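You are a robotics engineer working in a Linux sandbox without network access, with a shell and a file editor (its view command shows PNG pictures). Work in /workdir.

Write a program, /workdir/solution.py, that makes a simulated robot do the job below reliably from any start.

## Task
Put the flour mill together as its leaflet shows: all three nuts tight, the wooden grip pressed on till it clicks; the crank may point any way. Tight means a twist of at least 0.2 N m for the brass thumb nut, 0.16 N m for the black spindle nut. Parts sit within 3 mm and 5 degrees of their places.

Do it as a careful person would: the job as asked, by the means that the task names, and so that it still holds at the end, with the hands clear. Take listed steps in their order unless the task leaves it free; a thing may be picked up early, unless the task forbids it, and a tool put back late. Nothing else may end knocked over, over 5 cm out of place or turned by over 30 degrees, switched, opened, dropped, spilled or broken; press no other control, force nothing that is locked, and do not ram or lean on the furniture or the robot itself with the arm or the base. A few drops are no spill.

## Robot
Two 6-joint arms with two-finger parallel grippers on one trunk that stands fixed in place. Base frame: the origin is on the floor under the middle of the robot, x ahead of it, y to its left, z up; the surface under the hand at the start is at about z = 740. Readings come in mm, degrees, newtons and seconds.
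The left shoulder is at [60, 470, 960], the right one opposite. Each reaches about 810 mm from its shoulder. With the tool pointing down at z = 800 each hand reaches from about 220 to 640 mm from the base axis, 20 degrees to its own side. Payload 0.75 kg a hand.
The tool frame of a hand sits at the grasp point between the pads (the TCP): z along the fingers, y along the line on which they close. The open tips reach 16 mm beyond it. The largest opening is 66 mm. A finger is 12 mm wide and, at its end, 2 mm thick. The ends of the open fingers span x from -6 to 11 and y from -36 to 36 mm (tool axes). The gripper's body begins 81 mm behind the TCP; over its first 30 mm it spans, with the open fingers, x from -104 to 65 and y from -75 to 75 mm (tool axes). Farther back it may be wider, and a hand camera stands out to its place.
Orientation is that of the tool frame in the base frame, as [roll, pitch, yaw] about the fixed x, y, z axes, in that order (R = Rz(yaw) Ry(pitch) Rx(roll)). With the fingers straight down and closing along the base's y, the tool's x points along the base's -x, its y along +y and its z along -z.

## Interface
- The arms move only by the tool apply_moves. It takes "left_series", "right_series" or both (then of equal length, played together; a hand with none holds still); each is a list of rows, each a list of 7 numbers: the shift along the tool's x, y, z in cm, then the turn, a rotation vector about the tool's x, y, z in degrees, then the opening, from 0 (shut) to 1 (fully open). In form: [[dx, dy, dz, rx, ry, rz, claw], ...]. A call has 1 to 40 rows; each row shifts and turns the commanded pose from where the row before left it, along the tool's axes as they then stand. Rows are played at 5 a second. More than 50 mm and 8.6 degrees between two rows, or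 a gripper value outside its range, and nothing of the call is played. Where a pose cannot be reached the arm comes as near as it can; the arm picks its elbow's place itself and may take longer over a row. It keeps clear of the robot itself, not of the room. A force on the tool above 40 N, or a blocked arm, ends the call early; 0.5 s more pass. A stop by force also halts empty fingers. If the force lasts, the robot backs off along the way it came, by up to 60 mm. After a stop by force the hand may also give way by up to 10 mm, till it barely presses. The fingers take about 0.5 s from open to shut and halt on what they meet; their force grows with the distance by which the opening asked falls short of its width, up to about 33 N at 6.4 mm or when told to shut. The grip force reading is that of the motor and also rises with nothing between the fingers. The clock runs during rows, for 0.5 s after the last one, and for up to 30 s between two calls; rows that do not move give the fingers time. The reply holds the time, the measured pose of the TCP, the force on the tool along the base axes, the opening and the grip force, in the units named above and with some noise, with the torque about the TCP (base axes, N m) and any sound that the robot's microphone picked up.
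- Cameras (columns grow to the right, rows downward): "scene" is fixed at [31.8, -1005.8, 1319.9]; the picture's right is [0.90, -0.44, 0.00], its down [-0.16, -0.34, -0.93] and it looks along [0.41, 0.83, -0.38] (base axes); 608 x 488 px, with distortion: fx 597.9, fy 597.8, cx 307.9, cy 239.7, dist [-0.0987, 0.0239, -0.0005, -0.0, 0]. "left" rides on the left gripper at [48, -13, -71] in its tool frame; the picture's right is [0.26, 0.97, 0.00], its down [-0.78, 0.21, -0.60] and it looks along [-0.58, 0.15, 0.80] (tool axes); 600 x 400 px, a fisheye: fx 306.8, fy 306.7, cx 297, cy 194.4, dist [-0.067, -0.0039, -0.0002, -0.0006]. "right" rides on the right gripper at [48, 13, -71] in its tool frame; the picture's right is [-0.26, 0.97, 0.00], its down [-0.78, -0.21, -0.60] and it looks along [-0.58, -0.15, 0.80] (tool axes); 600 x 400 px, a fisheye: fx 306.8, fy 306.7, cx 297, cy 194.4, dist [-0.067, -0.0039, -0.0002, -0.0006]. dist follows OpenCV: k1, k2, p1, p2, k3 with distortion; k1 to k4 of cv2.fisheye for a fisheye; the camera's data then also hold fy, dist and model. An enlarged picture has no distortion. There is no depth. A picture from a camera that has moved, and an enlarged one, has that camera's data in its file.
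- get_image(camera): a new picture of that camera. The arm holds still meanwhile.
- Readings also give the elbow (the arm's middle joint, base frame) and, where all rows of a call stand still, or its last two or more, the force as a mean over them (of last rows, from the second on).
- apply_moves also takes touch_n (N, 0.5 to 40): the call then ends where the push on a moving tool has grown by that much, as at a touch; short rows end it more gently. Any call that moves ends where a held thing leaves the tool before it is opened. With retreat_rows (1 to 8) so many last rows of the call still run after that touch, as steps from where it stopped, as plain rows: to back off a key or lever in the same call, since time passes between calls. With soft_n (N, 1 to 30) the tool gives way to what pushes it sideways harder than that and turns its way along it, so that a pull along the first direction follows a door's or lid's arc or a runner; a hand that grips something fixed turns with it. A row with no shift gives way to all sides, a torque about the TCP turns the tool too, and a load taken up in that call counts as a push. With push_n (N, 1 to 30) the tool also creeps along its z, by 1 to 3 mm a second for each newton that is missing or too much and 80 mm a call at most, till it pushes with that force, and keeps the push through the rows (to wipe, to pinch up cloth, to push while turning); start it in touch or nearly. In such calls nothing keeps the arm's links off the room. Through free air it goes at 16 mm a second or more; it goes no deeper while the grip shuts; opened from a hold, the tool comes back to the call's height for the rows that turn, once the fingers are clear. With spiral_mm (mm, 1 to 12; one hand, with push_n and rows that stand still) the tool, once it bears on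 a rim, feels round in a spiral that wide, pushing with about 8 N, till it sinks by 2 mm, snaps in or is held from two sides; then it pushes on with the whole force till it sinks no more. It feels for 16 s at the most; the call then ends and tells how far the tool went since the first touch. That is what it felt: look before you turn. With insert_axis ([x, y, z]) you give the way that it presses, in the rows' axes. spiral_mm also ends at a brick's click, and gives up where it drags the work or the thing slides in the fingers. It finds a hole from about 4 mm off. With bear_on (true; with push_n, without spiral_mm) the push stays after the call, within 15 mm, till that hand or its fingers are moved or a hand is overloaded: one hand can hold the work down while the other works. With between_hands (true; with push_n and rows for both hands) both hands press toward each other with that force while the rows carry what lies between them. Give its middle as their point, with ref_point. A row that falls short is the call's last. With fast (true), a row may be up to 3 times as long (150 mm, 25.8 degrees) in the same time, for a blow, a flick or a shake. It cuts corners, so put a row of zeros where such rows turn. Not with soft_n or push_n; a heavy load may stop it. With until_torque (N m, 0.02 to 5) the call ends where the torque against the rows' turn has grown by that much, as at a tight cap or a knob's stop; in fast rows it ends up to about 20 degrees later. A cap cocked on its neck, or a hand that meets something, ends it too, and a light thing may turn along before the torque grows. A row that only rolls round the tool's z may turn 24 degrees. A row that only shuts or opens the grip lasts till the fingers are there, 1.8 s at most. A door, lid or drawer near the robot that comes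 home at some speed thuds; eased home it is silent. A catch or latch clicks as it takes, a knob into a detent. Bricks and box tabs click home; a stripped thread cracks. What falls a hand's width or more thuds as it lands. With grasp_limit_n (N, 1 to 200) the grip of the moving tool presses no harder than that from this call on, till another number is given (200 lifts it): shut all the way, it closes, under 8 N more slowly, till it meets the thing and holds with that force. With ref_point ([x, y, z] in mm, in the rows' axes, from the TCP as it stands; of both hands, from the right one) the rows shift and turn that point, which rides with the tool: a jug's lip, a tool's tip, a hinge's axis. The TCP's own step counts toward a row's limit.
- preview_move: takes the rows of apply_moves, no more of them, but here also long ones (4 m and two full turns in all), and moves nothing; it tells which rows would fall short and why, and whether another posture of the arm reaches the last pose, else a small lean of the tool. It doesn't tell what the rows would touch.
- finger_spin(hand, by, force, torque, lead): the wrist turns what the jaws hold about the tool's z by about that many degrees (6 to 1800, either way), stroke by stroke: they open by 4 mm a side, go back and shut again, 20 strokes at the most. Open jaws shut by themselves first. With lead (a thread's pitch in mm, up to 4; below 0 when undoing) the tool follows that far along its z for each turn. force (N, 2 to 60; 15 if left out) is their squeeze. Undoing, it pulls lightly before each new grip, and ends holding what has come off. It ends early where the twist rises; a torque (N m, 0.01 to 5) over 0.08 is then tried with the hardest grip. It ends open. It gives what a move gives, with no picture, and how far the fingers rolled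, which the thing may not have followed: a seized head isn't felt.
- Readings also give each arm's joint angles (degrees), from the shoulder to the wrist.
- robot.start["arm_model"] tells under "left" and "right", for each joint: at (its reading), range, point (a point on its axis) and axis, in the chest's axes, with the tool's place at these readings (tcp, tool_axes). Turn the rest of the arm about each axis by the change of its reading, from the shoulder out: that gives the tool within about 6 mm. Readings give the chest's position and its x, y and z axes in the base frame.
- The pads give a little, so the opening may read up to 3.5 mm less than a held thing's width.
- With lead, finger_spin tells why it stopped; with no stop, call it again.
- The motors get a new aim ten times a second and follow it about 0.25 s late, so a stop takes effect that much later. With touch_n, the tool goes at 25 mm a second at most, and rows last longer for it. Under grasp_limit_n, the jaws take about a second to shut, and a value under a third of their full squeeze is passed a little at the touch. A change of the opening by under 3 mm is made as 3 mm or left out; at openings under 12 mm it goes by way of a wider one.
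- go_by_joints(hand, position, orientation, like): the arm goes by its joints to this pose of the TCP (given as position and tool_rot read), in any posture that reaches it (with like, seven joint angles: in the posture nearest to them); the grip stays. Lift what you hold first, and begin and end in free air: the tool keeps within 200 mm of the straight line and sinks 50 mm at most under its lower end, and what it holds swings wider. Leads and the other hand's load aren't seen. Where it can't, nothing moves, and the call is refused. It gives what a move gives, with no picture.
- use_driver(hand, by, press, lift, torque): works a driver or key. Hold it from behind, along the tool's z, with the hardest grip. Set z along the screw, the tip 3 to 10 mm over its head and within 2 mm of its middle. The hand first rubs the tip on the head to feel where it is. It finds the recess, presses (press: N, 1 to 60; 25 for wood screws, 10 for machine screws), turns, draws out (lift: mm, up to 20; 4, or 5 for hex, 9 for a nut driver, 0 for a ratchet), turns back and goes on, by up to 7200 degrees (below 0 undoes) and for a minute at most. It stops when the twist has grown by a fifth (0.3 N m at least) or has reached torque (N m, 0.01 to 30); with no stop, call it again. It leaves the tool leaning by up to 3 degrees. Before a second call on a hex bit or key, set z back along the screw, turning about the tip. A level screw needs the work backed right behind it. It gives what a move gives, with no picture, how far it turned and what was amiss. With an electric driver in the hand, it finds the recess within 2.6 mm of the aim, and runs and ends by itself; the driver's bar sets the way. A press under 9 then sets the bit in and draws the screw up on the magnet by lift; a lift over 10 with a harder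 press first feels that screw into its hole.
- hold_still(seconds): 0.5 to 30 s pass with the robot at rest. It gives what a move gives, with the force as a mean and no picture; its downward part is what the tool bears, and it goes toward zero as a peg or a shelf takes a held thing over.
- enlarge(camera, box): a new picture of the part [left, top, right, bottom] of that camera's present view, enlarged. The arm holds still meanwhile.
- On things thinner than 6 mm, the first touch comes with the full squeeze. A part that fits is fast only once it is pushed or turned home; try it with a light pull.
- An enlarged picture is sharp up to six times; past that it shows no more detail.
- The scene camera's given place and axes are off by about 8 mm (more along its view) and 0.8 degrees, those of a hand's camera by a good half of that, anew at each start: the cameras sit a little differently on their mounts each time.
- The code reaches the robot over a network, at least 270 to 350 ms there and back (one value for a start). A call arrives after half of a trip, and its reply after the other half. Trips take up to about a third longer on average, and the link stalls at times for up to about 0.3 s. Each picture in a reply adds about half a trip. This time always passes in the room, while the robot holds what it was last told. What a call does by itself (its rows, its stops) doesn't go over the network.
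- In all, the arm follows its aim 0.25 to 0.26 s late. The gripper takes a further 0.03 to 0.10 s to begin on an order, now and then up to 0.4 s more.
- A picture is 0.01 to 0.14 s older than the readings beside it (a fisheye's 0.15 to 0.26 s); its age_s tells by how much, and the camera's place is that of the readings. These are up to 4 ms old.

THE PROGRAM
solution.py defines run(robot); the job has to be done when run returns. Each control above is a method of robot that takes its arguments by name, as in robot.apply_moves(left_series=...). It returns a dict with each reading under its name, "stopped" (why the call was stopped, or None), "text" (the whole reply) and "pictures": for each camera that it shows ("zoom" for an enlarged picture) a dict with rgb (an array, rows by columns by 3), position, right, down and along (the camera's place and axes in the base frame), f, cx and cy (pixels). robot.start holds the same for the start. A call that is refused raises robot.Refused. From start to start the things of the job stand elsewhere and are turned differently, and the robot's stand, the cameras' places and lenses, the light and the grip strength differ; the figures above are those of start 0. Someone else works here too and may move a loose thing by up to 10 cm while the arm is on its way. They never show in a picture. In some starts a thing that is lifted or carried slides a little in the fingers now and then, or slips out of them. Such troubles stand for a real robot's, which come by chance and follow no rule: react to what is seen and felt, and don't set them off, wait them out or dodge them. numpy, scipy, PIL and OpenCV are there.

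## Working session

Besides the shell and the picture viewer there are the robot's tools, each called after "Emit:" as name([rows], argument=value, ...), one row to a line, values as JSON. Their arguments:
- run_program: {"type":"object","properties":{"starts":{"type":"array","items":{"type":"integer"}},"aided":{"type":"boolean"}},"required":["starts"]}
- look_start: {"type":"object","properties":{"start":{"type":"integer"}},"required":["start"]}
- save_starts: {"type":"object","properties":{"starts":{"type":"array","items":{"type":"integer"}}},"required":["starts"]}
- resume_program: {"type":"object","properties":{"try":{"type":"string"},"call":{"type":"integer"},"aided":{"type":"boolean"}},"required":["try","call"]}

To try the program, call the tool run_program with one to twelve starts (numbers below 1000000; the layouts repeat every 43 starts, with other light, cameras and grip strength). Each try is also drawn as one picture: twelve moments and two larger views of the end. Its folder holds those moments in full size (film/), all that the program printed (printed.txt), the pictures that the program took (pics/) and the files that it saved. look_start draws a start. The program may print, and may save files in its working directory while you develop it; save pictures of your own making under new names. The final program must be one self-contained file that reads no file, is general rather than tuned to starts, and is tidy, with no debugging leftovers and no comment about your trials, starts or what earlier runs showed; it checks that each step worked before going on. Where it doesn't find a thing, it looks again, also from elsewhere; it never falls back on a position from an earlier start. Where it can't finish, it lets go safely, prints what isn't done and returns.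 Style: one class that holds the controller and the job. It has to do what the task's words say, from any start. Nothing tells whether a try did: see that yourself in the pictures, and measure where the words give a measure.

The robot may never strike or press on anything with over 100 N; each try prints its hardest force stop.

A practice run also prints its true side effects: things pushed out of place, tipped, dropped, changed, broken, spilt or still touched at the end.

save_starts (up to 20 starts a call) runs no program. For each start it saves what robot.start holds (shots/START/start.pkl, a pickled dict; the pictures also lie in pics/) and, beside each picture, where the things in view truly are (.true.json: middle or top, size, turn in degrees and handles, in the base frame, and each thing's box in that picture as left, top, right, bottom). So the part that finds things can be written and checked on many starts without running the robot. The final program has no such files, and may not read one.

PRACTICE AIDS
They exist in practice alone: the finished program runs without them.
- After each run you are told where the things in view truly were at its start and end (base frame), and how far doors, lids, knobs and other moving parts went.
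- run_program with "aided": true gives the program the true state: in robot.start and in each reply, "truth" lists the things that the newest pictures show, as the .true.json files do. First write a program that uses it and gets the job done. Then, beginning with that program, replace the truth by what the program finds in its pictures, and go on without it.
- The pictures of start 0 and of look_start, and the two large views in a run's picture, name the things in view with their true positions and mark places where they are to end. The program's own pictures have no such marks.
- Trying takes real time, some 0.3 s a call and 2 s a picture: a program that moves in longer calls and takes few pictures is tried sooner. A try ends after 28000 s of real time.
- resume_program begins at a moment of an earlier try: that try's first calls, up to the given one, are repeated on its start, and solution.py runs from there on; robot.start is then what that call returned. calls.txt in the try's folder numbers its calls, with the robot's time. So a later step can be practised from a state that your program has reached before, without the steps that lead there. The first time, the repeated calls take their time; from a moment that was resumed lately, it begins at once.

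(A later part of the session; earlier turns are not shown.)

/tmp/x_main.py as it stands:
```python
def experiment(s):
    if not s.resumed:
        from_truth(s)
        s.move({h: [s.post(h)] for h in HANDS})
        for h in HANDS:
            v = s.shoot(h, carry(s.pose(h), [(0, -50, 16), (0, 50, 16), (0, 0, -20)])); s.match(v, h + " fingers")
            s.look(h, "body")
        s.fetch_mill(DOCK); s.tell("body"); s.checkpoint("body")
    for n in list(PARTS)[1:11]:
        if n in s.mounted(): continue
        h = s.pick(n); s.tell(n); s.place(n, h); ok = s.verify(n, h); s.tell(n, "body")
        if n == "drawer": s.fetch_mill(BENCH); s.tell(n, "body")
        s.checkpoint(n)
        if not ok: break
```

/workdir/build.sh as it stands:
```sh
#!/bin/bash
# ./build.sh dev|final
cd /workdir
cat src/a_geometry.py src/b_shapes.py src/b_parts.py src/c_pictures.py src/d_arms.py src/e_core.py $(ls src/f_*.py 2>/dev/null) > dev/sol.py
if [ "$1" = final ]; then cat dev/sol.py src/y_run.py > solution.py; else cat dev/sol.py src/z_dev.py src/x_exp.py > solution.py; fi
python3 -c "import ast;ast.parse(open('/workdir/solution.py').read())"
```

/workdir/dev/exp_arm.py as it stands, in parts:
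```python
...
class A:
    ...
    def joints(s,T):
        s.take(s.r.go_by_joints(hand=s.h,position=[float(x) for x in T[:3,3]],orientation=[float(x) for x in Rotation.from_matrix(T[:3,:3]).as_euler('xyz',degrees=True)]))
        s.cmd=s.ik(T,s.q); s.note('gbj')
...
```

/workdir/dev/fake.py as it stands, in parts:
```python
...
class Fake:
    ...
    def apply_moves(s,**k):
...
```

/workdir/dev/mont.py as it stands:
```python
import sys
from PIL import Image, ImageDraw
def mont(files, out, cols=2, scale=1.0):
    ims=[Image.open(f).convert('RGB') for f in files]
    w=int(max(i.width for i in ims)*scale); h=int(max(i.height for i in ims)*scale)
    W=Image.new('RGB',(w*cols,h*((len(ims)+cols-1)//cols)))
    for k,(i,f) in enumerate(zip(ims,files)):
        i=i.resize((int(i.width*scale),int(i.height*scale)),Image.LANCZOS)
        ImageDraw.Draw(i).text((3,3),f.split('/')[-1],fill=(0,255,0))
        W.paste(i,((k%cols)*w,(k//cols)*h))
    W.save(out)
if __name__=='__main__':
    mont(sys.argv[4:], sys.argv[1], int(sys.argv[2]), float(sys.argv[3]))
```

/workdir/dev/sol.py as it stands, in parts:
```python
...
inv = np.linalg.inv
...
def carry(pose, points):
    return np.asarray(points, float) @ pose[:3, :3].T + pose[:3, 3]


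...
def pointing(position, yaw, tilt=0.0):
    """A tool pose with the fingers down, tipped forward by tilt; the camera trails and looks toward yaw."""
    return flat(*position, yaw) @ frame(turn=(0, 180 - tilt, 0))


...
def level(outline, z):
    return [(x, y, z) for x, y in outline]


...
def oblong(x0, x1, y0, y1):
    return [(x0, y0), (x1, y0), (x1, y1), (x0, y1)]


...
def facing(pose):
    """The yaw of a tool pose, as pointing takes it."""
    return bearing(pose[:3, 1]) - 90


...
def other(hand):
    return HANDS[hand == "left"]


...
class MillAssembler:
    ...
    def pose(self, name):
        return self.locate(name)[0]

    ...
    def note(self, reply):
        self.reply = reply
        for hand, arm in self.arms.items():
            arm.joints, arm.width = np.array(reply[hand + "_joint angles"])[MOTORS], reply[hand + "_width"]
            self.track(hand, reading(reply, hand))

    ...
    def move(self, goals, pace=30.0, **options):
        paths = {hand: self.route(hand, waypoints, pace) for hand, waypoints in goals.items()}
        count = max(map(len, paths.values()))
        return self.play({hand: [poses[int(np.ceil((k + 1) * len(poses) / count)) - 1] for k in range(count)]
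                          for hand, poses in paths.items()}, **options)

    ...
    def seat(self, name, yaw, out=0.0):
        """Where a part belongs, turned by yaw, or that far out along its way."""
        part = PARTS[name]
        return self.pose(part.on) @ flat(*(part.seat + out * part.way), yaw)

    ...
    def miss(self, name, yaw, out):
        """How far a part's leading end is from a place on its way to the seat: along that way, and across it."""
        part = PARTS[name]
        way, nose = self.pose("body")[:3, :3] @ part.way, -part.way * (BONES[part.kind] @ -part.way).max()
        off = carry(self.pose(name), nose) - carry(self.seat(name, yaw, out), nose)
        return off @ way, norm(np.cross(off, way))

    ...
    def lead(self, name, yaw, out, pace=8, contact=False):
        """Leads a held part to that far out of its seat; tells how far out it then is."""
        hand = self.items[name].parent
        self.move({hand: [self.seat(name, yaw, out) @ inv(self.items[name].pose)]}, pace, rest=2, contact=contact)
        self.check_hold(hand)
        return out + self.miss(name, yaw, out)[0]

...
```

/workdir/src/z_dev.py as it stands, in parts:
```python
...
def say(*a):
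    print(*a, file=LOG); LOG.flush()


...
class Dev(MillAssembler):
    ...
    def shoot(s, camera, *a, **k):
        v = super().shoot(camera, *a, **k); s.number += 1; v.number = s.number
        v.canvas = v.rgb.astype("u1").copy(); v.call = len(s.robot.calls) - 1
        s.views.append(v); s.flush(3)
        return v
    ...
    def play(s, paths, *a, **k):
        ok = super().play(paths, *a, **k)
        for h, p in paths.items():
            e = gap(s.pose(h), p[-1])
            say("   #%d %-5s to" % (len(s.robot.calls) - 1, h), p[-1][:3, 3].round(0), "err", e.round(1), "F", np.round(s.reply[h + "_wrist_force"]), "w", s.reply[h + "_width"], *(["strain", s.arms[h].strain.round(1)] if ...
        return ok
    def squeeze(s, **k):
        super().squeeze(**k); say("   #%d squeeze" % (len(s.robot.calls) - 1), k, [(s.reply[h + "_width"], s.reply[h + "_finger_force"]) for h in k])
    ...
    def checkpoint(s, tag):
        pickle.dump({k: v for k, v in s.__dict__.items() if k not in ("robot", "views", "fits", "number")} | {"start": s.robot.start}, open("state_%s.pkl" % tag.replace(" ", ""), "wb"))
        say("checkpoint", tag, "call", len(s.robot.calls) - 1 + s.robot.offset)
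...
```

```bash
cd /workdir; grep -v "hidden\|  v[0-9]" runs/027_start2/log.txt | cut -c1-190 | head -70; ls runs/027_start2/*.jpg | tail -4
```

```text
> grasp #0 t645 bridge
   plan bridge right cost 18.4 tilt 15 swing 67 place 5.1 [0 0] 0.1s
   #1 right to [ 620. -231.  841.] err [-4.3 -0.1 -2.5 -0.1  0.4 -0.2] F [3. 1. 3.] w 65.8
   #1 left  to [179. 163. 978.] err [-0.8  1.3  3.3 -0.8 -0.3  0.1] F [ 2. -6. -0.] w 66.0
   #3 right to [ 619. -232.  793.] err [-0.3  0.6 -7.2 -0.2  0.7  0.2] F [8. 2. 0.] w 65.8
   #5 squeeze {'right': 50} [(49.7, 0.1)]
   #6 right to [ 619. -232.  775.] err [ 0.1  1.1  3.4 -0.1 -0.1  0.5] F [-3. -1.  2.] w 49.7
   #7 right to [ 619. -232.  775.] err [ 0.1  1.4 -1.2  0.4  0.  -0.3] F [ 9.  3. -1.] w 49.7
   #8 right to [ 619. -232.  775.] err [-0.5 -0.3  2.  -0.1  0.1  0.3] F [-8. -2. -1.] w 49.7
   #9 squeeze {'right': 0} [(29.5, 33.2)]
   #10 right to [ 621. -232.  803.] err [-0.7 -0.1 -2.2 -0.   0.4  0.2] F [ 8.  2. -6.] w 29.5
> place #11 t664 bridge right
   #13 right to [305.  -2. 953.] err [ 1.   2.6  0.5 -0.4 -1.   0. ] F [-5. -8. -4.] w 29.5
> pass_gate #13 t671 bridge right 41
   #16 right to [304.  -2. 941.] err [ 1.1 -1.5 -3.5 -0.7  0.  -0.1] F [ 6. 10. -0.] w 29.5
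   #19 right to [304.  -2. 939.] err [-0.3 -0.2 -0.9  0.1  0.5  0.1] F [ 3.  6. -4.] w 29.5
   miss [-0.86  0.52] [-0.47 -0.21 -0.86  0.07  0.53  0.1 ]
   #20 right to [304.  -2. 929.] err [-0.2  1.4  1.   0.3 -0.3 -0.2] F [ 5.  7. -1.] w 29.5 strain [ 0.   0.  -0.1  0.   0.4 -0.2]
   gate 41 lag 34.2
> pass_gate #21 t681 bridge right 20
   #24 right to [304.  -2. 920.] err [-0.4  1.7  3.4  0.4 -0.1 -0.2] F [-0. -1.  1.] w 29.5
   #27 right to [304.  -2. 918.] err [-1.5  0.5  0.   0.1  0.2  0. ] F [1. 2. 0.] w 29.5
   #28 right to [304.  -2. 918.] err [-0.5 -0.3 -0.4 -0.3  0.1  0.2] F [ -6. -10.  -4.] w 29.5
   #29 right to [304.  -2. 918.] err [-0.   0.3 -2.5 -0.1 -0.  -0.1] F [ 3.  5. -1.] w 29.5
   miss [-2.49  0.31] [-0.04  0.3  -2.5  -0.1  -0.04 -0.06]
   #30 right to [304.  -2. 908.] err [-0.3  0.7  0.2  0.1 -0.  -0.2] F [0. 2. 1.] w 29.5 strain [-0.1  0.  -0.   0.   0.2 -0.2]
   gate 20 lag 12.3
   #32 right to [304.  -2. 894.] err [-0.1  0.9  8.9  0.4 -0.1 -0.2] F [ 2.  0. 17.] w 29.5 strain [ 0.   0.7  0.6  0.  -0.6 -0.5]
   out 6.887759511810437
   #33 right to [304.  -2. 894.] err [-0.   0.8  8.8  1.  -0.1 -0.2] F [ 0. -2. 20.] w 29.5 strain [ 0.   1.7  0.4 -0.4 -0.6 -0.5]
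   out 6.856074893155103
   #34 right to [304.  -2. 894.] err [ 0.2  1.   8.4  0.5  0.2 -0.3] F [-11. -19.  22.] w 29.5 strain [ 0.1  2.2  1.1 -0.9 -1.4 -0.7]
   out 6.459159653134009
   #35 right to [304.  -2. 894.] err [-0.   0.9  2.4  0.4 -0.4 -0.2] F [-5. -9. 27.] w 29.5 strain [ 0.   2.6  0.8 -0.8 -1.  -1. ]
   out 0.4180920551231373
   #36 right to [304.  -1. 896.] err [-0.2 -0.1  0.2 -0.  -0.   0. ] F [-3. -6.  4.] w 29.5
   #37 squeeze {'right': 36.5} [(36.5, 0.0)]
   #38 right to [303.  -0. 965.] err [-0.   0.4 -0.6 -0.4  0.1  0.2] F [ 0.  1. -4.] w 36.5
   #39 squeeze {'right': 66} [(66.0, 0.0)]
   #40 right to [ 179. -165.  978.] err [ 0.5 -0.6  8.   1.1 -0.5  0.1] F [2. 6. 1.] w 66.0
> inspect #40 t714 bridge 4.418092055123138
   inspect bridge [0.81 0.73 0.51]
   seat bridge [ 0.43 -0.33 -0.5 ] lean 0.2 yaw 0.1
   est bridge [303.6  -1.5 880.8] z 876.5..885.0 yaw -28.2 lean 0.2 true [([304.0, -2.0, 881.0], [877.0, 885.0], -28.0)]
   est body [303.2  -1.8 836.9] z 744.1..929.6 yaw -28.4 lean 0.1 true [([304.0, -2.0, 835.0], [740.0, 930.0], -28.0)]
checkpoint bridge call 379
> grasp #42 t714 thumb nut 1
   plan thumb nut 1 right cost 8.5 tilt 0 swing 2 place 8.4 [340   0] 0.4s
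   #43 right to [ 500. -235.  840.] err [-0.4 -0.4 -5.8 -0.7  0.3 -0.2] F [1. 0. 3.] w 66.0
   #43 left  to [180. 162. 978.] err [-0.9 -0.4 -1.1 -0.1 -0.  -0.4] F [-2.  4. -1.] w 66.0
   #45 right to [ 499. -235.  789.] err [-0.2 -0.3 -1.3 -0.3  0.1 -0.3] F [-1. -0.  2.] w 66.0
   #47 squeeze {'right': 46} [(46.0, 0.1)]
   #48 right to [ 500. -235.  769.] err [ 0.7  0.5  2.1  0.1 -0.3  0.1] F [2. 1. 3.] w 46.0
   #49 right to [ 500. -235.  769.] err [-1.6 -1.1 -1.6 -0.3  0.6 -0.1] F [-8. -5.  2.] w 46.0
   #50 right to [ 500. -235.  769.] err [ 1.   1.1 -1.5  0.2 -0.2 -0.1] F [ 9.  6. -4.] w 46.0
   #51 squeeze {'right': 0} [(24.9, 32.9)]
   #52 right to [ 501. -235.  793.] err [-0.6  0.4 -0.2  0.   0.4  0.2] F [ 1.  1. -6.] w 24.9
   #55 right to [248.  30. 930.] err [ 0.3  1.3  1.7  0.  -0.3 -0.3] F [-1.  2.  2.] w 24.9
   #58 right to [248.  30. 918.] err [ 0.8 -1.2 -2.8 -0.1 -0.1  0.1] F [ 4. 13. -1.] w 24.9
   #61 right to [248.  31. 916.] err [-0.2 -0.7  1.1 -0.1  0.   0. ] F [ -4. -10.  -2.] w 24.9
   #62 right to [248.  31. 916.] err [ 0.5  2.5  0.7  0.4 -0.1  0. ] F [-0. -1.  0.] w 24.9
   #63 right to [248.  31. 916.] err [-0.1 -1.5 -1.7 -0.5  0.3 -0.2] F [ 2. 10.  0.] w 24.9
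   #64 right to [248.  31. 916.] err [ 0.1 -0.4 -2.2 -0.1  0.2 -0.1] F [ 4.  6. -3.] w 24.9
   miss [-2.15  0.46] [ 0.05 -0.47 -2.14 -0.13  0.19 -0.06]
checkpoint over thumb nut 1 call 401
left flaws [-0.39 -0.74  0.67  1.7  -0.36  0.62  1.26  2.76 -0.74 -0.45  0.26  2.51  2.71 -0.04  0.37 -0.38 -0.08  0.01 -0.  ] mount [ 1.86  0.9   6.67 -0.31  0.14 -0.17]
right flaws [-0.89 -0.34 -0.02  2.38  3.53  2.33  7.78 -0.79  1.16 -0.33  0.09 -2.21  0.42  0.24 -0.06  0.74  0.07 -0.19  0.07] mount [ 1.58  3.05 -1.84 -0.48  0.09 -0.23]
cpu 15.155812808
runs/027_start2/v021.jpg
runs/027_start2/v022.jpg
runs/027_start2/v023.jpg
runs/027_start2/v024.jpg
```

```bash
cd /workdir && for s in 1 2 3 5; do echo == $s; awk '/^> find /{exit} {print}' runs/026_start$s/log.txt | grep "^> place\|strain\|  out " | awk '/^> place/{printf "\n%s %s: ", $5,$6} /strain/{match($0,/err \[[^]]*\]/); e=substr($0,RSTART+5,RLENGTH-6); split(e,a," "); match($0,/F \[[^]]*\]/); printf "(%s %s %s|%s) ", a[1],a[2],a[3],substr($0,RSTART+3,RLENGTH-4)} /  out /{printf "out%.1f ", $2}' | tail -n +2 | cut -c1-260; echo; done
```

```text
== 1
drawer right: (0. -3. -0.7|-5. -4.  1.) (-0.5 -3.3 2.1|-17. -22.  12.) out1.4 (1.9 -1.1 1.8|-17. -22.  16.) out-1.8 (11.6 9.3 -8.1| 10. -11. -12.) (7.6 -3.3 -4.1|17. 13. -7.) (-8.7 2.4 -8.1|  6. -13. -16.) (-5.2 1.1 -5.2| 13.  11. -11.) (-3.7 0.7 -7.4|  5. -14
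grey stone: (0.8 -0.2 7.8| 5. -9.  7.) (0.7 -0.4 3.1| 2. -2.  2.) (0.3 0.6 2.6| 1. -0.  2.) out50.6 
bush left: (0.3 0.9 -0.2|-5.  7. -1.) (0.2 -0.7 5.7|0. 3. 5.) out37.7 
shaft left: (0.6 0.2 2.5| 1. -0.  3.) (0.5 -0.4 2.2|-1.  1.  9.) out0.2 
beige stone: (0.1 -0.9 -0.2| 1. -2.  2.) (-0.1 0.9 1.7|-0.  3.  1.) out29.7 
casing left: (0.1 -0.1 -0.5|-0.  0.  2.) (0.2 0.5 1.5| 0. -2.  2.) out49.6 

== 2
drawer right: (-1.5 -6.3 -3.3| -7. -11.   4.) (-1.3 -7.4 -3.5| -7. -11.   2.) (-3.1 -6.4 -2.4| -7. -12.   4.) (-0.9 -1.7 0.2|-5. -6.  1.) (-0.6 -4. 0.6|-14. -20.  11.) out2.2 (3.2 -2.1 -0.|-13. -20.  12.) out-1.5 (12.3 7.2 -5.4| 10. -10. -12.) (5.7 -3.9 -3.9|1
grey stone: (-0.9 -0.3 3.1|-2.  5. -1.) (0.1 -0.4 3.7|1. 1. 3.) out51.7 
bush left: (-0.3 0.5 2.6| 2. -5.  2.) (-0.4 0.4 -2.5| 0. -1.  3.) out29.5 
shaft left: (0.2 -0.1 -1.|-0. -0.  1.) (0.1 -0.8 2.|-1.  1.  9.) out0.0 
beige stone: (-0.1 0.3 1.8|  6. -13.  -1.) (0.9 -1.7 4.9|-0. -1.  2.) out32.9 
casing left: (-0.3 -0.4 -0.2|0. 1. 3.) (0.6 0.6 1.6|-1.  0.  2.) out49.5 
hopper left: (-0.4 -0. -1.3| 5. -9.  1.) (0.1 -0.8 1.8|-4.  7.  5.) (0.3 -0.8 1.7| 2. -3.  8.) out-0.5 
pillar 1: (-0.2 -0.5 -0.1|1. 1. 3.) (0.3 0.3 -0.4|0. 1. 3.) out23.6 
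pillar 2: (-0.6 0.2 2.9| 9. 10.  3.) (-1.3 1.2 1.1|-1. -1.  7.) out-0.9 
bridge right: (0.8 0.9 3.|1. 1. 1.) (-0.3 1.2 1.9| 0. -1.  5.) (-0.2 1.1 5.9| 2.  4. 10.) out13.9 

== 3
drawer right: (-3.4 -4.9 -2.4| -8. -12.   4.) (-2.1 -5.9 -3.4| -8. -10.   4.) (1.5 0.8 0.5|-4. -5.  0.) (-0.6 -5.1 2.3|-16. -24.  14.) out3.2 (1.6 -0. 1.3|-13. -22.  14.) out-2.7 (9.7 7.9 -7.4| 11. -12. -14.) (6.4 -2.9 -3.5|15. 12. -5.) (-2.4 4.2 -8.5|  7. -11
grey stone: (0.5 -1. 6.8| 4. -9.  6.) (-1. 0.2 2.7| 1. -2.  2.) (-0.6 -0.5 2.8|-0.  0.  4.) out50.8 
bush left: (0.1 -0.2 3.2| 0. -1.  2.) (0.1 0.5 1.9|-1.  1.  4.) out33.9 
shaft left: (0.5 0.1 -1.1|-2.  4.  0.) (0.4 1.1 1.9|-1.  4.  7.) out-0.1 
beige stone: (0.8 0. -0.6|-1.  0. -1.) (1. -0.3 3.| 0. -2.  2.) out31.0 
casing left: (-0.2 -2.7 0.7| 0. -1.  3.) (0.6 1.1 1.3|1. 0. 2.) out49.2 

== 5
drawer right: (0.9 -0.9 -1.9|-4. -5.  1.) (-0.9 -3.9 0.7|-13. -20.  11.) out2.1 (1.7 -0.6 0.9|-16. -23.  12.) out-2.2 (12.4 7.7 -6.4| 8. -8. -9.) (6.4 -4.7 -4.6|15. 12. -4.) (-5.4 4.3 -7.5|  5.  -7. -14.) (-4.4 -0.2 -5.9|12. 12. -9.) (-8.9 -1.1 -6.1|  4. -12. 
grey stone: (0.1 -0.2 0.4| 1. -2.  2.) (-0.1 0.1 0.6| 1. -2.  2.) out48.6 
bush left: (1. 0.3 3.9|-1.  3.  1.) (-0.3 -0.7 3.3|0. 0. 3.) out35.3 
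shaft left: (-0.7 0.4 -0.2|-1.  1.  2.) (0.6 -1. 2.1|-0.  2.  3.) out0.1 
beige stone: (-1.4 -0.8 6.2|-2.  4.  7.) (-0.7 -0.2 -0.8|-1.  3.  1.) (-0.2 -0.6 1.|-0. -1.  2.) out29.0 
casing left: (0.6 -0.8 2.5| 1. -2.  2.) (-0.4 0.5 0.8|-1. -0.  2.) out48.8 
```

```bash
cd /workdir && python3 dev/mont.py /tmp/m.png 3 0.9 runs/027_start2/v01[4-5].jpg runs/027_start2/v02[1-4].jpg
```

```text
(no output)
```

View /tmp/m.png

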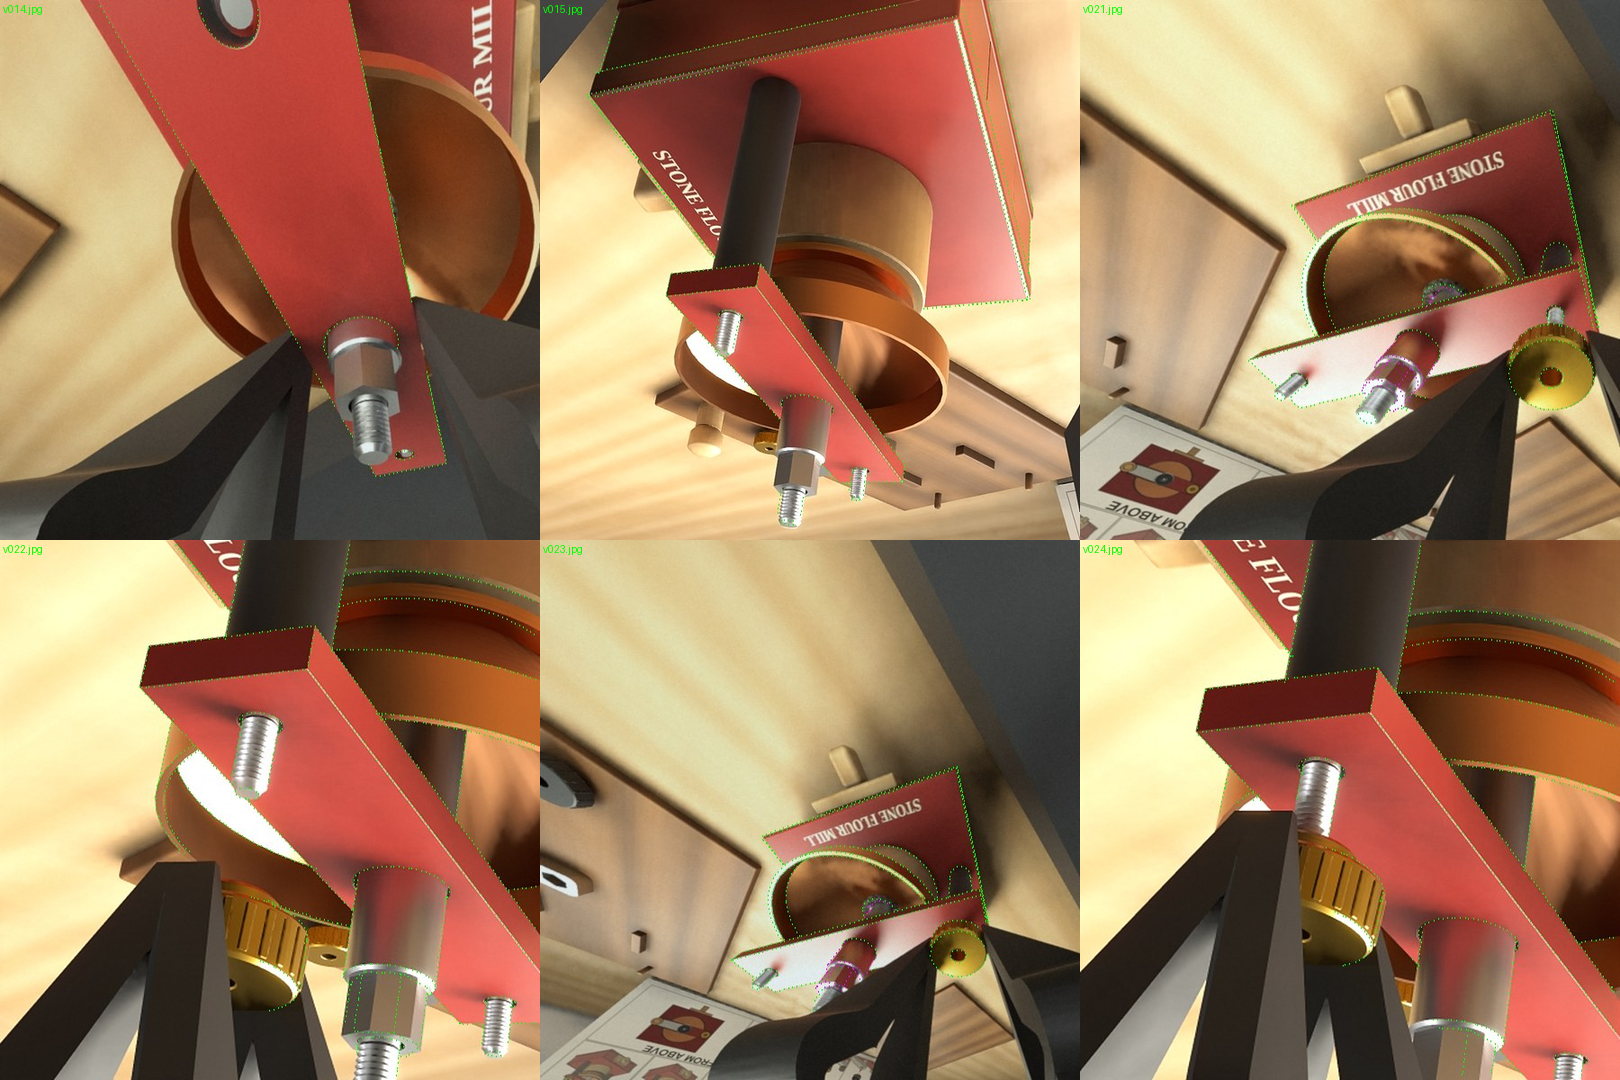

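```bash
cd /workdir && tail -2 runs/027_start2/calls.txt | cut -c1-150; cp src/x_exp.py /tmp/x_main.py; cat > src/x_exp.py <<'E'
def experiment(s):
    n, yaw = "thumb nut 1", s.yaw; hand = s.items[n].parent; arm = s.arms[hand]
    def state(tag):
        say(tag, "t", s.reply["t"], "tcp", s.pose(hand)[:3, 3].round(2), "roll", arm.joints[5].round(1), "F", s.reply[hand + "_wrist_force"], "T", s.reply[hand + "_wrist_torque"], "w", arm.width, "true", [(t["centre"], t["yaw"]) for t in s.robot.true.get("thumb nut", [])])
    def snap():
        s.shoot(other(hand), carry(s.seat(n, 0), level(oblong(-25, 25, -25, 25), 15)), 100)
    state("start")
    say("out", s.lead(n, yaw, 8, 4, True)); snap(); state("pressed")
    for a, b in ((0, 60), (60, -30), (-30, -120)):
        out = s.miss(n, yaw, 0)[0]
        s.play({hand: [s.seat(n, yaw + t, out) @ inv(s.items[n].pose) for t in np.linspace(a, b, 13)[1:]]}, contact=True)
        snap(); say("out", s.miss(n, yaw, 0)); state("turned %d" % b)
    for k in range(4):
        r = s.robot.finger_spin(hand=hand, by=[360, 1080, 1800, 1800][k], force=15, torque=0.3, lead=1.0); s.note(r)
        snap(); state("spun")
        say([l for l in r["text"].split("\n") if not l.startswith(("left_", "right_", "chest", "truth"))])
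E
./build.sh dev && echo "/workdir/runs/027_start2/state_overthumbnut1.pkl 401" > resume.txt
```

```text
400 754.7 s apply_moves
401 756.4 s apply_moves
```

Emit:
resume_program(try="027_start2", call=401, aided=true)

```text
start 2: the program ran to its end; ended at 978 s after 16 calls; force stops 0; side effects: none; picture: runs/028_start2/film.png
truly, at the start (base frame, mm): red mill body middle [536.0, -5.0, 835.0], turned -95.0 degrees; flour drawer middle [500.0, -155.0, 767.0], turned -90.0 degrees; grey millstone middle [431.0, 208.0, 759.0], turned -96.0 degrees; brass bush middle [525.0, 328.0, 754.0], turned -96.0 degrees; drive shaft middle [643.0, 169.0, 798.0], turned -96.0 degrees; beige millstone middle [443.0, 317.0, 760.0], turned -96.0 degrees; wooden stone casing middle [540.0, 193.0, 771.0], turned -96.0 degrees; copper hopper middle [629.0, 298.0, 770.0], turned -96.0 degrees; black pillar middle [677.0, -180.0, 791.0], turned -90.0 degrees; black pillar middle [677.0, -280.0, 791.0], turned -90.0 degrees; red bridge bar middle [620.0, -230.0, 762.0], turned -90.0 degrees; mill crank middle [558.0, -278.0, 765.0], turned -90.0 degrees; brass thumb nut middle [500.0, -235.0, 757.0], turned -90.0 degrees; brass thumb nut middle [500.0, -305.0, 757.0], turned -90.0 degrees; black spindle nut middle [440.0, -235.0, 758.0], turned -90.0 degrees; wooden crank grip middle [440.0, -305.0, 770.0], turned -90.0 degrees
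truly, at the end (base frame, mm): red mill body middle [303.0, -2.0, 835.0], turned -28.0 degrees; flour drawer middle [287.0, -30.0, 768.0], turned -28.0 degrees; drive shaft middle [303.0, -2.0, 870.0], turned -124.0 degrees; beige millstone middle [303.0, -2.0, 823.0], turned -60.0 degrees; wooden stone casing middle [303.0, -3.0, 816.0], turned -154.0 degrees; copper hopper middle [303.0, -3.0, 854.0], turned -164.0 degrees; black pillar middle [247.0, 27.0, 836.0], turned -47.0 degrees; black pillar middle [359.0, -31.0, 836.0], turned 34.0 degrees; red bridge bar middle [303.0, -3.0, 881.0], turned -27.0 degrees; mill crank middle [558.0, -278.0, 765.0], turned -90.0 degrees; brass thumb nut middle [246.0, 27.0, 896.0], turned -34.0 degrees; brass thumb nut middle [500.0, -305.0, 757.0], turned -90.0 degrees; black spindle nut middle [440.0, -235.0, 758.0], turned -90.0 degrees; wooden crank grip middle [440.0, -305.0, 770.0], turned -90.0 degrees; millstone board middle [542.0, 256.0, 752.0], turned -96.0 degrees; crank board middle [555.0, -230.0, 752.0], turned -90.0 degrees
```

```bash
cd /workdir && cut -c1-520 runs/028_start2/log.txt | grep -v "flaws"; python3 dev/mont.py /tmp/m.png 4 0.65 runs/028_start2/v00*.jpg
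```

```text
start t 756.4 tcp [248.15  30.32 913.53] roll 3.0 F [3.9, 6.4, -3.1] T [0.03, 0.05, -0.02] w 24.9 true []
   #1 right to [248.  31. 910.] err [-0.5 -0.4  0.3 -0.  -0.3  0. ] F [2. 3. 0.] w 24.9 strain [ 0.   0.  -0.3  0.3  0.2  0. ]
out 8.299141770198842
pressed t 758.2 tcp [247.56  30.37 909.99] roll 3.2 F [2.2, 3.2, 0.0] T [-0.06, 0.1, 0.01] w 24.9 true [([248.0, 27.0, 900.0], -55.0), ([500.0, -305.0, 757.0], -90.0)]
   #3 right to [246.  31. 910.] err [-0.6  0.7  1.2  0.2  0.3 -0. ] F [-3. -8. -0.] w 24.9 strain [-0.   0.1 -0.1  0.1  0.1  0. ]
out (np.float64(9.53128413604441), np.float64(1.0320301064109116))
turned 60 t 762.1 tcp [245.43  31.59 911.22] roll -58.9 F [-3.1, -8.0, -0.4] T [0.08, -0.14, -0.01] w 24.9 true [([248.0, 29.0, 902.0], 5.0), ([500.0, -305.0, 757.0], -90.0)]
   #5 right to [249.  30. 911.] err [-1.  -0.2 -0.9 -0.1 -0.1 -0.1] F [-1. -4.  0.] w 24.9 strain [-0.1  0.2 -0.4  0.3  0.3 -0.3]
out (np.float64(8.664854269420788), np.float64(0.9631411326300575))
turned -30 t 766.2 tcp [247.79  29.79 910.35] roll 34.5 F [-1.0, -4.2, 0.0] T [0.01, 0.08, -0.02] w 24.9 true [([247.0, 27.0, 901.0], -85.0), ([500.0, -305.0, 757.0], -90.0)]
   #7 right to [248.  27. 910.] err [-0.6  0.8  1.3  0.1 -0.   0.2] F [ -4. -12.  -3.] w 24.9 strain [-0.2  0.2 -0.2  0.3  0.2 -0.1]
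out (np.float64(10.00599464104944), np.float64(1.0003295625643975))
turned -120 t 770.1 tcp [247.27  28.05 911.69] roll 124.4 F [-3.9, -11.6, -2.6] T [0.19, -0.08, 0.05] w 24.9 true [([247.0, 29.0, 903.0], -175.0), ([500.0, -305.0, 757.0], -90.0)]
   #9 finger_spin the arm has no room for the strokes fingers rolled: 73.0 | strokes: 4 | stopped: the arm has no room for the strokes
spun t 804.0 tcp [245.74  28.11 910.73] roll 153.5 F [0.1, 0.4, 0.3] T [0.11, 0.12, 0.07] w 24.6 true [([247.0, 28.0, 898.0], 111.0), ([500.0, -305.0, 757.0], -90.0)]
['t: 804.0', 'fingers rolled: 73.0', 'strokes: 4', 'stopped: the arm has no room for the strokes']
   #11 finger_spin None fingers rolled: 194.0 | strokes: 6
spun t 865.0 tcp [244.72  28.44 911.99] roll 151.5 F [2.8, 8.3, 0.7] T [-0.16, 0.12, -0.01] w 58.3 true [([247.0, 27.0, 897.0], -77.0), ([500.0, -305.0, 757.0], -90.0)]
['t: 865.0', 'fingers rolled: 194.0', 'strokes: 6']
   #13 finger_spin the arm has no room for the strokes fingers rolled: 94.0 | strokes: 4 | stopped: the arm has no room for the strokes
spun t 911.2 tcp [244.76  27.78 912.47] roll 150.5 F [3.0, 7.2, 2.7] T [-0.21, 0.17, 0.01] w 25.3 true [([246.0, 27.0, 897.0], -171.0), ([500.0, -305.0, 757.0], -90.0)]
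['t: 911.2', 'fingers rolled: 94.0', 'strokes: 4', 'stopped: the arm has no room for the strokes']
   #15 finger_spin None fingers rolled: 212.0 | strokes: 3
spun t 977.2 tcp [248.1   31.58 910.48] roll 149.0 F [-1.0, -2.6, 0.6] T [-0.06, 0.11, -0.02] w 66.0 true [([246.0, 27.0, 896.0], -34.0), ([500.0, -305.0, 757.0], -90.0)]
['t: 977.2', 'fingers rolled: 212.0', 'strokes: 3']
cpu 0.965135872
```

View /tmp/m.png

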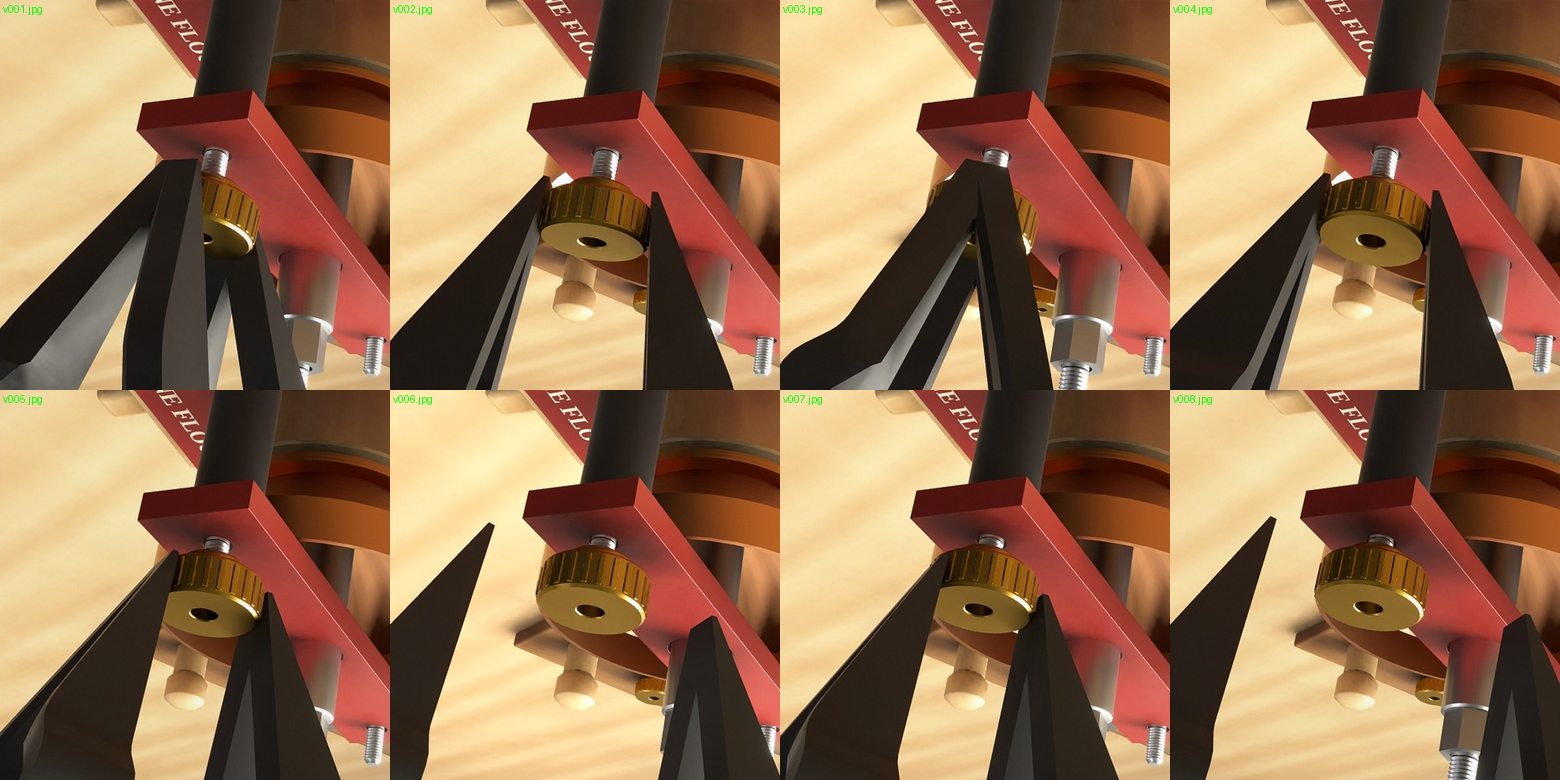

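```bash
cd /workdir && cat > src/x_exp.py <<'E'
def experiment(s):
    n, yaw = "thumb nut 1", s.yaw; hand = s.items[n].parent; arm = s.arms[hand]
    def state(tag):
        say(tag, "t", s.reply["t"], "tcp", s.pose(hand)[:3, 3].round(1), "roll", arm.joints[5].round(1), "F", s.reply[hand + "_wrist_force"], "Tz", s.reply[hand + "_wrist_torque"][2], "w", arm.width, s.reply[hand + "_finger_force"])
    def snap():
        s.shoot(other(hand), carry(s.seat(n, 0), level(oblong(-25, 25, -25, 25), 15)), 100)
        say("   true", [(t["centre"], t["yaw"]) for t in s.robot.true.get("thumb nut", []) if t["centre"][2] > 800])
    def roll(to, step=23.9, **o):
        turn = to - arm.joints[5]; rows = int(abs(turn) / step) + 1
        s.note(s.robot.apply_moves(**{hand + "_series": [[0, 0, 0, 0, 0, turn / rows, arm.opening / 66]] * rows}, **o))
    say(s.robot.start["arm_model"]["right"]["range"])
    say("out", s.lead(n, yaw, 3, 4, True)); state("pressed")
    roll(-150); state("back"); snap()
    for k in range(9):
        roll(150, until_torque=0.1); state("on"); stopped = s.reply["stopped"]
        if stopped: break
        s.squeeze(**{hand: 34}); roll(-150); state("back")
        if k == 0:
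            s.move({hand: [pointing(s.seat(n, 0)[:3, 3] + 21 * Z, facing(s.pose(hand)))]})
        snap()
        s.squeeze(**{hand: 22}); state("shut")
    snap(); say([t for t in s.robot.true["thumb nut"]], s.robot.true["body"])
    s.checkpoint("snug")
    s.squeeze(**{hand: 34}); roll(-60); s.squeeze(**{hand: 0}); state("shut")
    for k in range(14):
        roll(arm.joints[5] + 3); state("step")
        if abs(s.reply[hand + "_wrist_torque"][2]) > 0.4: break
    snap()
E
./build.sh dev
```

```text
(no output)
```

Emit:
resume_program(try="027_start2", call=401, aided=true)

```text
start 2: the program ran to its end; ended at 875 s after 68 calls; force stops 0; side effects: mill body is still touched; picture: runs/029_start2/film.png
truly, at the start (base frame, mm): red mill body middle [536.0, -5.0, 835.0], turned -95.0 degrees; flour drawer middle [500.0, -155.0, 767.0], turned -90.0 degrees; grey millstone middle [431.0, 208.0, 759.0], turned -96.0 degrees; brass bush middle [525.0, 328.0, 754.0], turned -96.0 degrees; drive shaft middle [643.0, 169.0, 798.0], turned -96.0 degrees; beige millstone middle [443.0, 317.0, 760.0], turned -96.0 degrees; wooden stone casing middle [540.0, 193.0, 771.0], turned -96.0 degrees; copper hopper middle [629.0, 298.0, 770.0], turned -96.0 degrees; black pillar middle [677.0, -180.0, 791.0], turned -90.0 degrees; black pillar middle [677.0, -280.0, 791.0], turned -90.0 degrees; red bridge bar middle [620.0, -230.0, 762.0], turned -90.0 degrees; mill crank middle [558.0, -278.0, 765.0], turned -90.0 degrees; brass thumb nut middle [500.0, -235.0, 757.0], turned -90.0 degrees; brass thumb nut middle [500.0, -305.0, 757.0], turned -90.0 degrees; black spindle nut middle [440.0, -235.0, 758.0], turned -90.0 degrees; wooden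 crank grip middle [440.0, -305.0, 770.0], turned -90.0 degrees
truly, at the end (base frame, mm): red mill body middle [278.0, 5.0, 835.0], turned -50.0 degrees; flour drawer middle [253.0, -15.0, 768.0], turned -50.0 degrees; drive shaft middle [277.0, 5.0, 870.0], turned -151.0 degrees; beige millstone middle [277.0, 5.0, 823.0], turned -88.0 degrees; wooden stone casing middle [276.0, 5.0, 816.0], turned -177.0 degrees; copper hopper middle [274.0, 4.0, 854.0], turned 173.0 degrees; black pillar middle [236.0, 53.0, 836.0], turned -70.0 degrees; black pillar middle [318.0, -44.0, 836.0], turned 12.0 degrees; red bridge bar middle [277.0, 5.0, 881.0], turned -50.0 degrees; mill crank middle [558.0, -278.0, 765.0], turned -90.0 degrees; brass thumb nut middle [236.0, 53.0, 897.0], turned 96.0 degrees; brass thumb nut middle [500.0, -305.0, 757.0], turned -90.0 degrees; black spindle nut middle [440.0, -235.0, 758.0], turned -90.0 degrees; wooden crank grip middle [440.0, -305.0, 770.0], turned -90.0 degrees; millstone board middle [542.0, 256.0, 752.0], turned -96.0 degrees
```

```bash
cd /workdir && cut -c1-700 runs/029_start2/log.txt | grep -v "flaws\|squeeze"
```

```text
[[-175.0, 175.0], [-104.0, 70.0], [0.0, 0.0], [2.0, 178.0], [-175.0, 175.0], [-105.0, 126.0], [-175.0, 175.0]]
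   #1 right to [248.  31. 905.] err [-0.7  0.3  2.6  0.3 -0.3  0. ] F [2. 1. 8.] w 24.9 strain [ 0.   0.4 -0.2  0.2  0.2  0. ]
out 5.62583344729033
pressed t 758.4 tcp [247.3  31.1 907.3] roll 3.2 F [1.5, 1.3, 8.4] Tz 0.01 w 24.9 33.0
   #2 apply_moves stopped in row 7 (right hand): the held thing left the tool; the commanded pose is now the measured one stopped in row 7 (right hand): the held thing left the tool; the commanded pose is now the measured one
back t 761.1 tcp [223.6  35.1 902. ] roll -149.1 F [1.9, 6.8, 4.1] Tz 0.0 w 0.0 24.1
   true [([249.0, 43.0, 898.0], -121.0)]
on t 765.1 tcp [223.7  33.  900. ] roll 149.6 F [-2.4, -6.2, -1.3] Tz -0.04 w 0.0 24.4
back t 769.9 tcp [270.8  17.9 905.4] roll -148.9 F [9.1, -5.4, 5.2] Tz -0.06 w 32.3 0.1
   #7 right to [247.  29. 906.] err [ 4.6 -6.6  1.3 -0.8 -0.3 -1.8] F [  4. -23.  -4.] w 32.1
   true [([237.0, 52.0, 898.0], 165.0)]
shut t 773.5 tcp [250.3  23.7 908.1] roll -146.0 F [5.2, -21.5, -3.5] Tz -0.13 w 20.0 0.0
on t 777.3 tcp [197.8  45.8 911.3] roll 148.5 F [1.2, 5.8, 2.2] Tz -0.02 w 22.2 0.1
back t 782.2 tcp [197.8  44.7 910.4] roll -149.8 F [-0.1, 1.7, 1.2] Tz 0.0 w 34.1 0.0
   true [([236.0, 53.0, 897.0], 96.0)]
shut t 783.9 tcp [197.9  45.  910.3] roll -149.8 F [-0.3, -5.6, -1.2] Tz -0.01 w 22.2 0.1
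on t 787.3 tcp [198.3  44.7 910.1] roll 149.5 F [0.6, 0.3, 0.5] Tz -0.06 w 22.2 0.0
back t 792.4 tcp [198.2  44.7 910.2] roll -149.4 F [-0.6, -1.0, 0.5] Tz 0.02 w 34.1 0.1
   true [([236.0, 53.0, 897.0], 96.0)]
shut t 794.2 tcp [197.9  44.5 910.4] roll -149.9 F [-2.6, -11.0, -2.5] Tz -0.01 w 22.2 0.1
on t 797.7 tcp [197.9  44.9 910.4] roll 149.4 F [-1.1, -0.6, 0.2] Tz 0.0 w 22.2 0.1
back t 802.5 tcp [198.2  45.4 910.5] roll -149.3 F [-0.8, -2.8, -0.3] Tz -0.02 w 34.1 0.0
   true [([236.0, 53.0, 897.0], 96.0)]
shut t 804.4 tcp [198.4  44.9 910.6] roll -149.5 F [-1.6, -6.8, -1.5] Tz 0.0 w 22.2 0.0
on t 807.8 tcp [198.2  45.  910.5] roll 149.5 F [-0.4, -1.9, -0.1] Tz 0.0 w 22.2 0.1
back t 812.6 tcp [198.5  45.7 910.2] roll -149.4 F [2.4, 5.9, 1.4] Tz -0.02 w 34.1 0.0
   true [([236.0, 53.0, 897.0], 96.0)]
shut t 814.5 tcp [198.3  45.4 910. ] roll -149.9 F [0.2, -1.4, -0.6] Tz 0.02 w 22.2 0.1
on t 817.9 tcp [198.4  44.8 910.1] roll 149.6 F [0.6, 2.2, 0.2] Tz -0.01 w 22.2 0.1
back t 822.8 tcp [198.5  44.4 909.4] roll -149.7 F [-2.1, -9.3, -2.5] Tz 0.0 w 34.1 0.1
   true [([236.0, 53.0, 897.0], 96.0)]
shut t 824.6 tcp [198.8  44.5 909.6] roll -150.0 F [-1.7, -3.5, 0.0] Tz 0.0 w 22.2 0.1
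on t 828.0 tcp [198.3  44.8 909.8] roll 149.7 F [-1.0, -5.1, -0.3] Tz -0.03 w 22.2 0.0
back t 832.9 tcp [198.5  45.4 909.4] roll -149.5 F [-1.2, -3.7, -0.6] Tz 0.01 w 34.1 0.0
   true [([236.0, 53.0, 897.0], 96.0)]
shut t 834.7 tcp [198.6  46.  909.4] roll -149.8 F [0.7, 4.6, 0.9] Tz -0.01 w 22.2 0.0
on t 838.1 tcp [197.7  45.4 909. ] roll 149.5 F [1.5, 6.2, 1.6] Tz 0.05 w 22.2 0.1
back t 843.0 tcp [198.2  44.8 909.1] roll -149.7 F [-0.4, 0.2, -0.6] Tz 0.0 w 34.1 0.1
   true [([236.0, 53.0, 897.0], 96.0)]
shut t 844.7 tcp [198.6  44.6 909.1] roll -149.9 F [0.7, 4.1, 1.1] Tz -0.01 w 22.2 0.0
on t 848.1 tcp [198.4  44.8 909.8] roll 149.5 F [1.8, 6.0, 1.7] Tz 0.02 w 22.2 0.1
back t 852.9 tcp [198.5  44.3 908.9] roll -149.4 F [0.6, 0.2, 0.9] Tz 0.01 w 34.1 0.1
   true [([236.0, 53.0, 897.0], 96.0)]
shut t 854.8 tcp [198.3  44.7 908.9] roll -150.2 F [0.7, 3.3, 0.3] Tz 0.0 w 22.2 0.1
   true [([236.0, 53.0, 897.0], 96.0)]
[{'name': 'brass thumb nut', 'centre': [236.0, 53.0, 897.0], 'size': [26.0, 26.0, 14.0], 'yaw': 96.0, 'tilt': 0, 'foot_top_z': [890.0, 904.0]}, {'name': 'brass thumb nut', 'centre': [500.0, -305.0, 757.0], 'size': [26.0, 26.0, 14.0], 'yaw': -90.0, 'tilt': 0, 'foot_top_z': [750.0, 764.0]}] [{'name': 'red mill body', 'centre': [278.0, 5.0, 835.0], 'size': [160.0, 136.0, 190.0], 'yaw': -50.0, 'tilt': 0, 'foot_top_z': [740.0, 930.0]}]
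checkpoint snug call 451
shut t 859.8 tcp [198.5  44.6 908.9] roll -59.8 F [1.4, 3.1, 1.8] Tz 0.04 w 0.0 24.4
step t 860.8 tcp [198.   44.4 909. ] roll -57.3 F [-0.9, -0.7, -0.4] Tz 0.0 w 0.0 24.8
step t 861.8 tcp [197.8  44.6 909. ] roll -54.2 F [-0.7, -3.1, -0.5] Tz 0.02 w 0.0 24.6
step t 862.8 tcp [198.5  44.7 907.7] roll -51.0 F [2.2, 7.7, 1.7] Tz 0.01 w 0.0 24.5
step t 863.8 tcp [198.3  44.4 909.3] roll -48.1 F [0.1, -0.6, -0.4] Tz 0.04 w 0.0 24.8
step t 864.9 tcp [197.9  44.7 909.3] roll -45.3 F [-1.0, -1.8, -0.4] Tz 0.01 w 0.0 24.9
step t 866.1 tcp [198.   44.8 909.4] roll -42.1 F [-1.8, -8.0, -1.6] Tz 0.01 w 0.0 24.6
step t 867.1 tcp [198.2  44.9 909.5] roll -39.3 F [-0.5, -0.5, -0.1] Tz 0.01 w 0.0 24.5
step t 868.2 tcp [198.5  44.7 909.5] roll -36.0 F [-1.9, -7.4, -1.2] Tz 0.0 w 0.0 24.3
step t 869.2 tcp [198.3  45.  909.6] roll -33.1 F [0.0, -1.7, 0.7] Tz -0.01 w 0.0 24.6
step t 870.2 tcp [197.9  45.3 909.4] roll -30.3 F [0.8, 4.8, 1.7] Tz 0.0 w 0.0 24.5
step t 871.4 tcp [198.1  44.8 909.5] roll -27.2 F [-0.2, 0.0, 0.3] Tz 0.01 w 0.0 24.7
step t 872.4 tcp [198.1  44.9 909.5] roll -24.3 F [-1.6, -8.1, -1.5] Tz 0.03 w 0.0 24.5
step t 873.4 tcp [197.9  45.  909.6] roll -21.4 F [-0.8, -2.3, -0.2] Tz 0.02 w 0.0 25.8
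step t 874.4 tcp [198.2  45.  909.6] roll -18.0 F [0.1, 3.7, 0.4] Tz 0.02 w 0.0 24.8
   true [([236.0, 53.0, 897.0], 96.0)]
cpu 1.190922113
```

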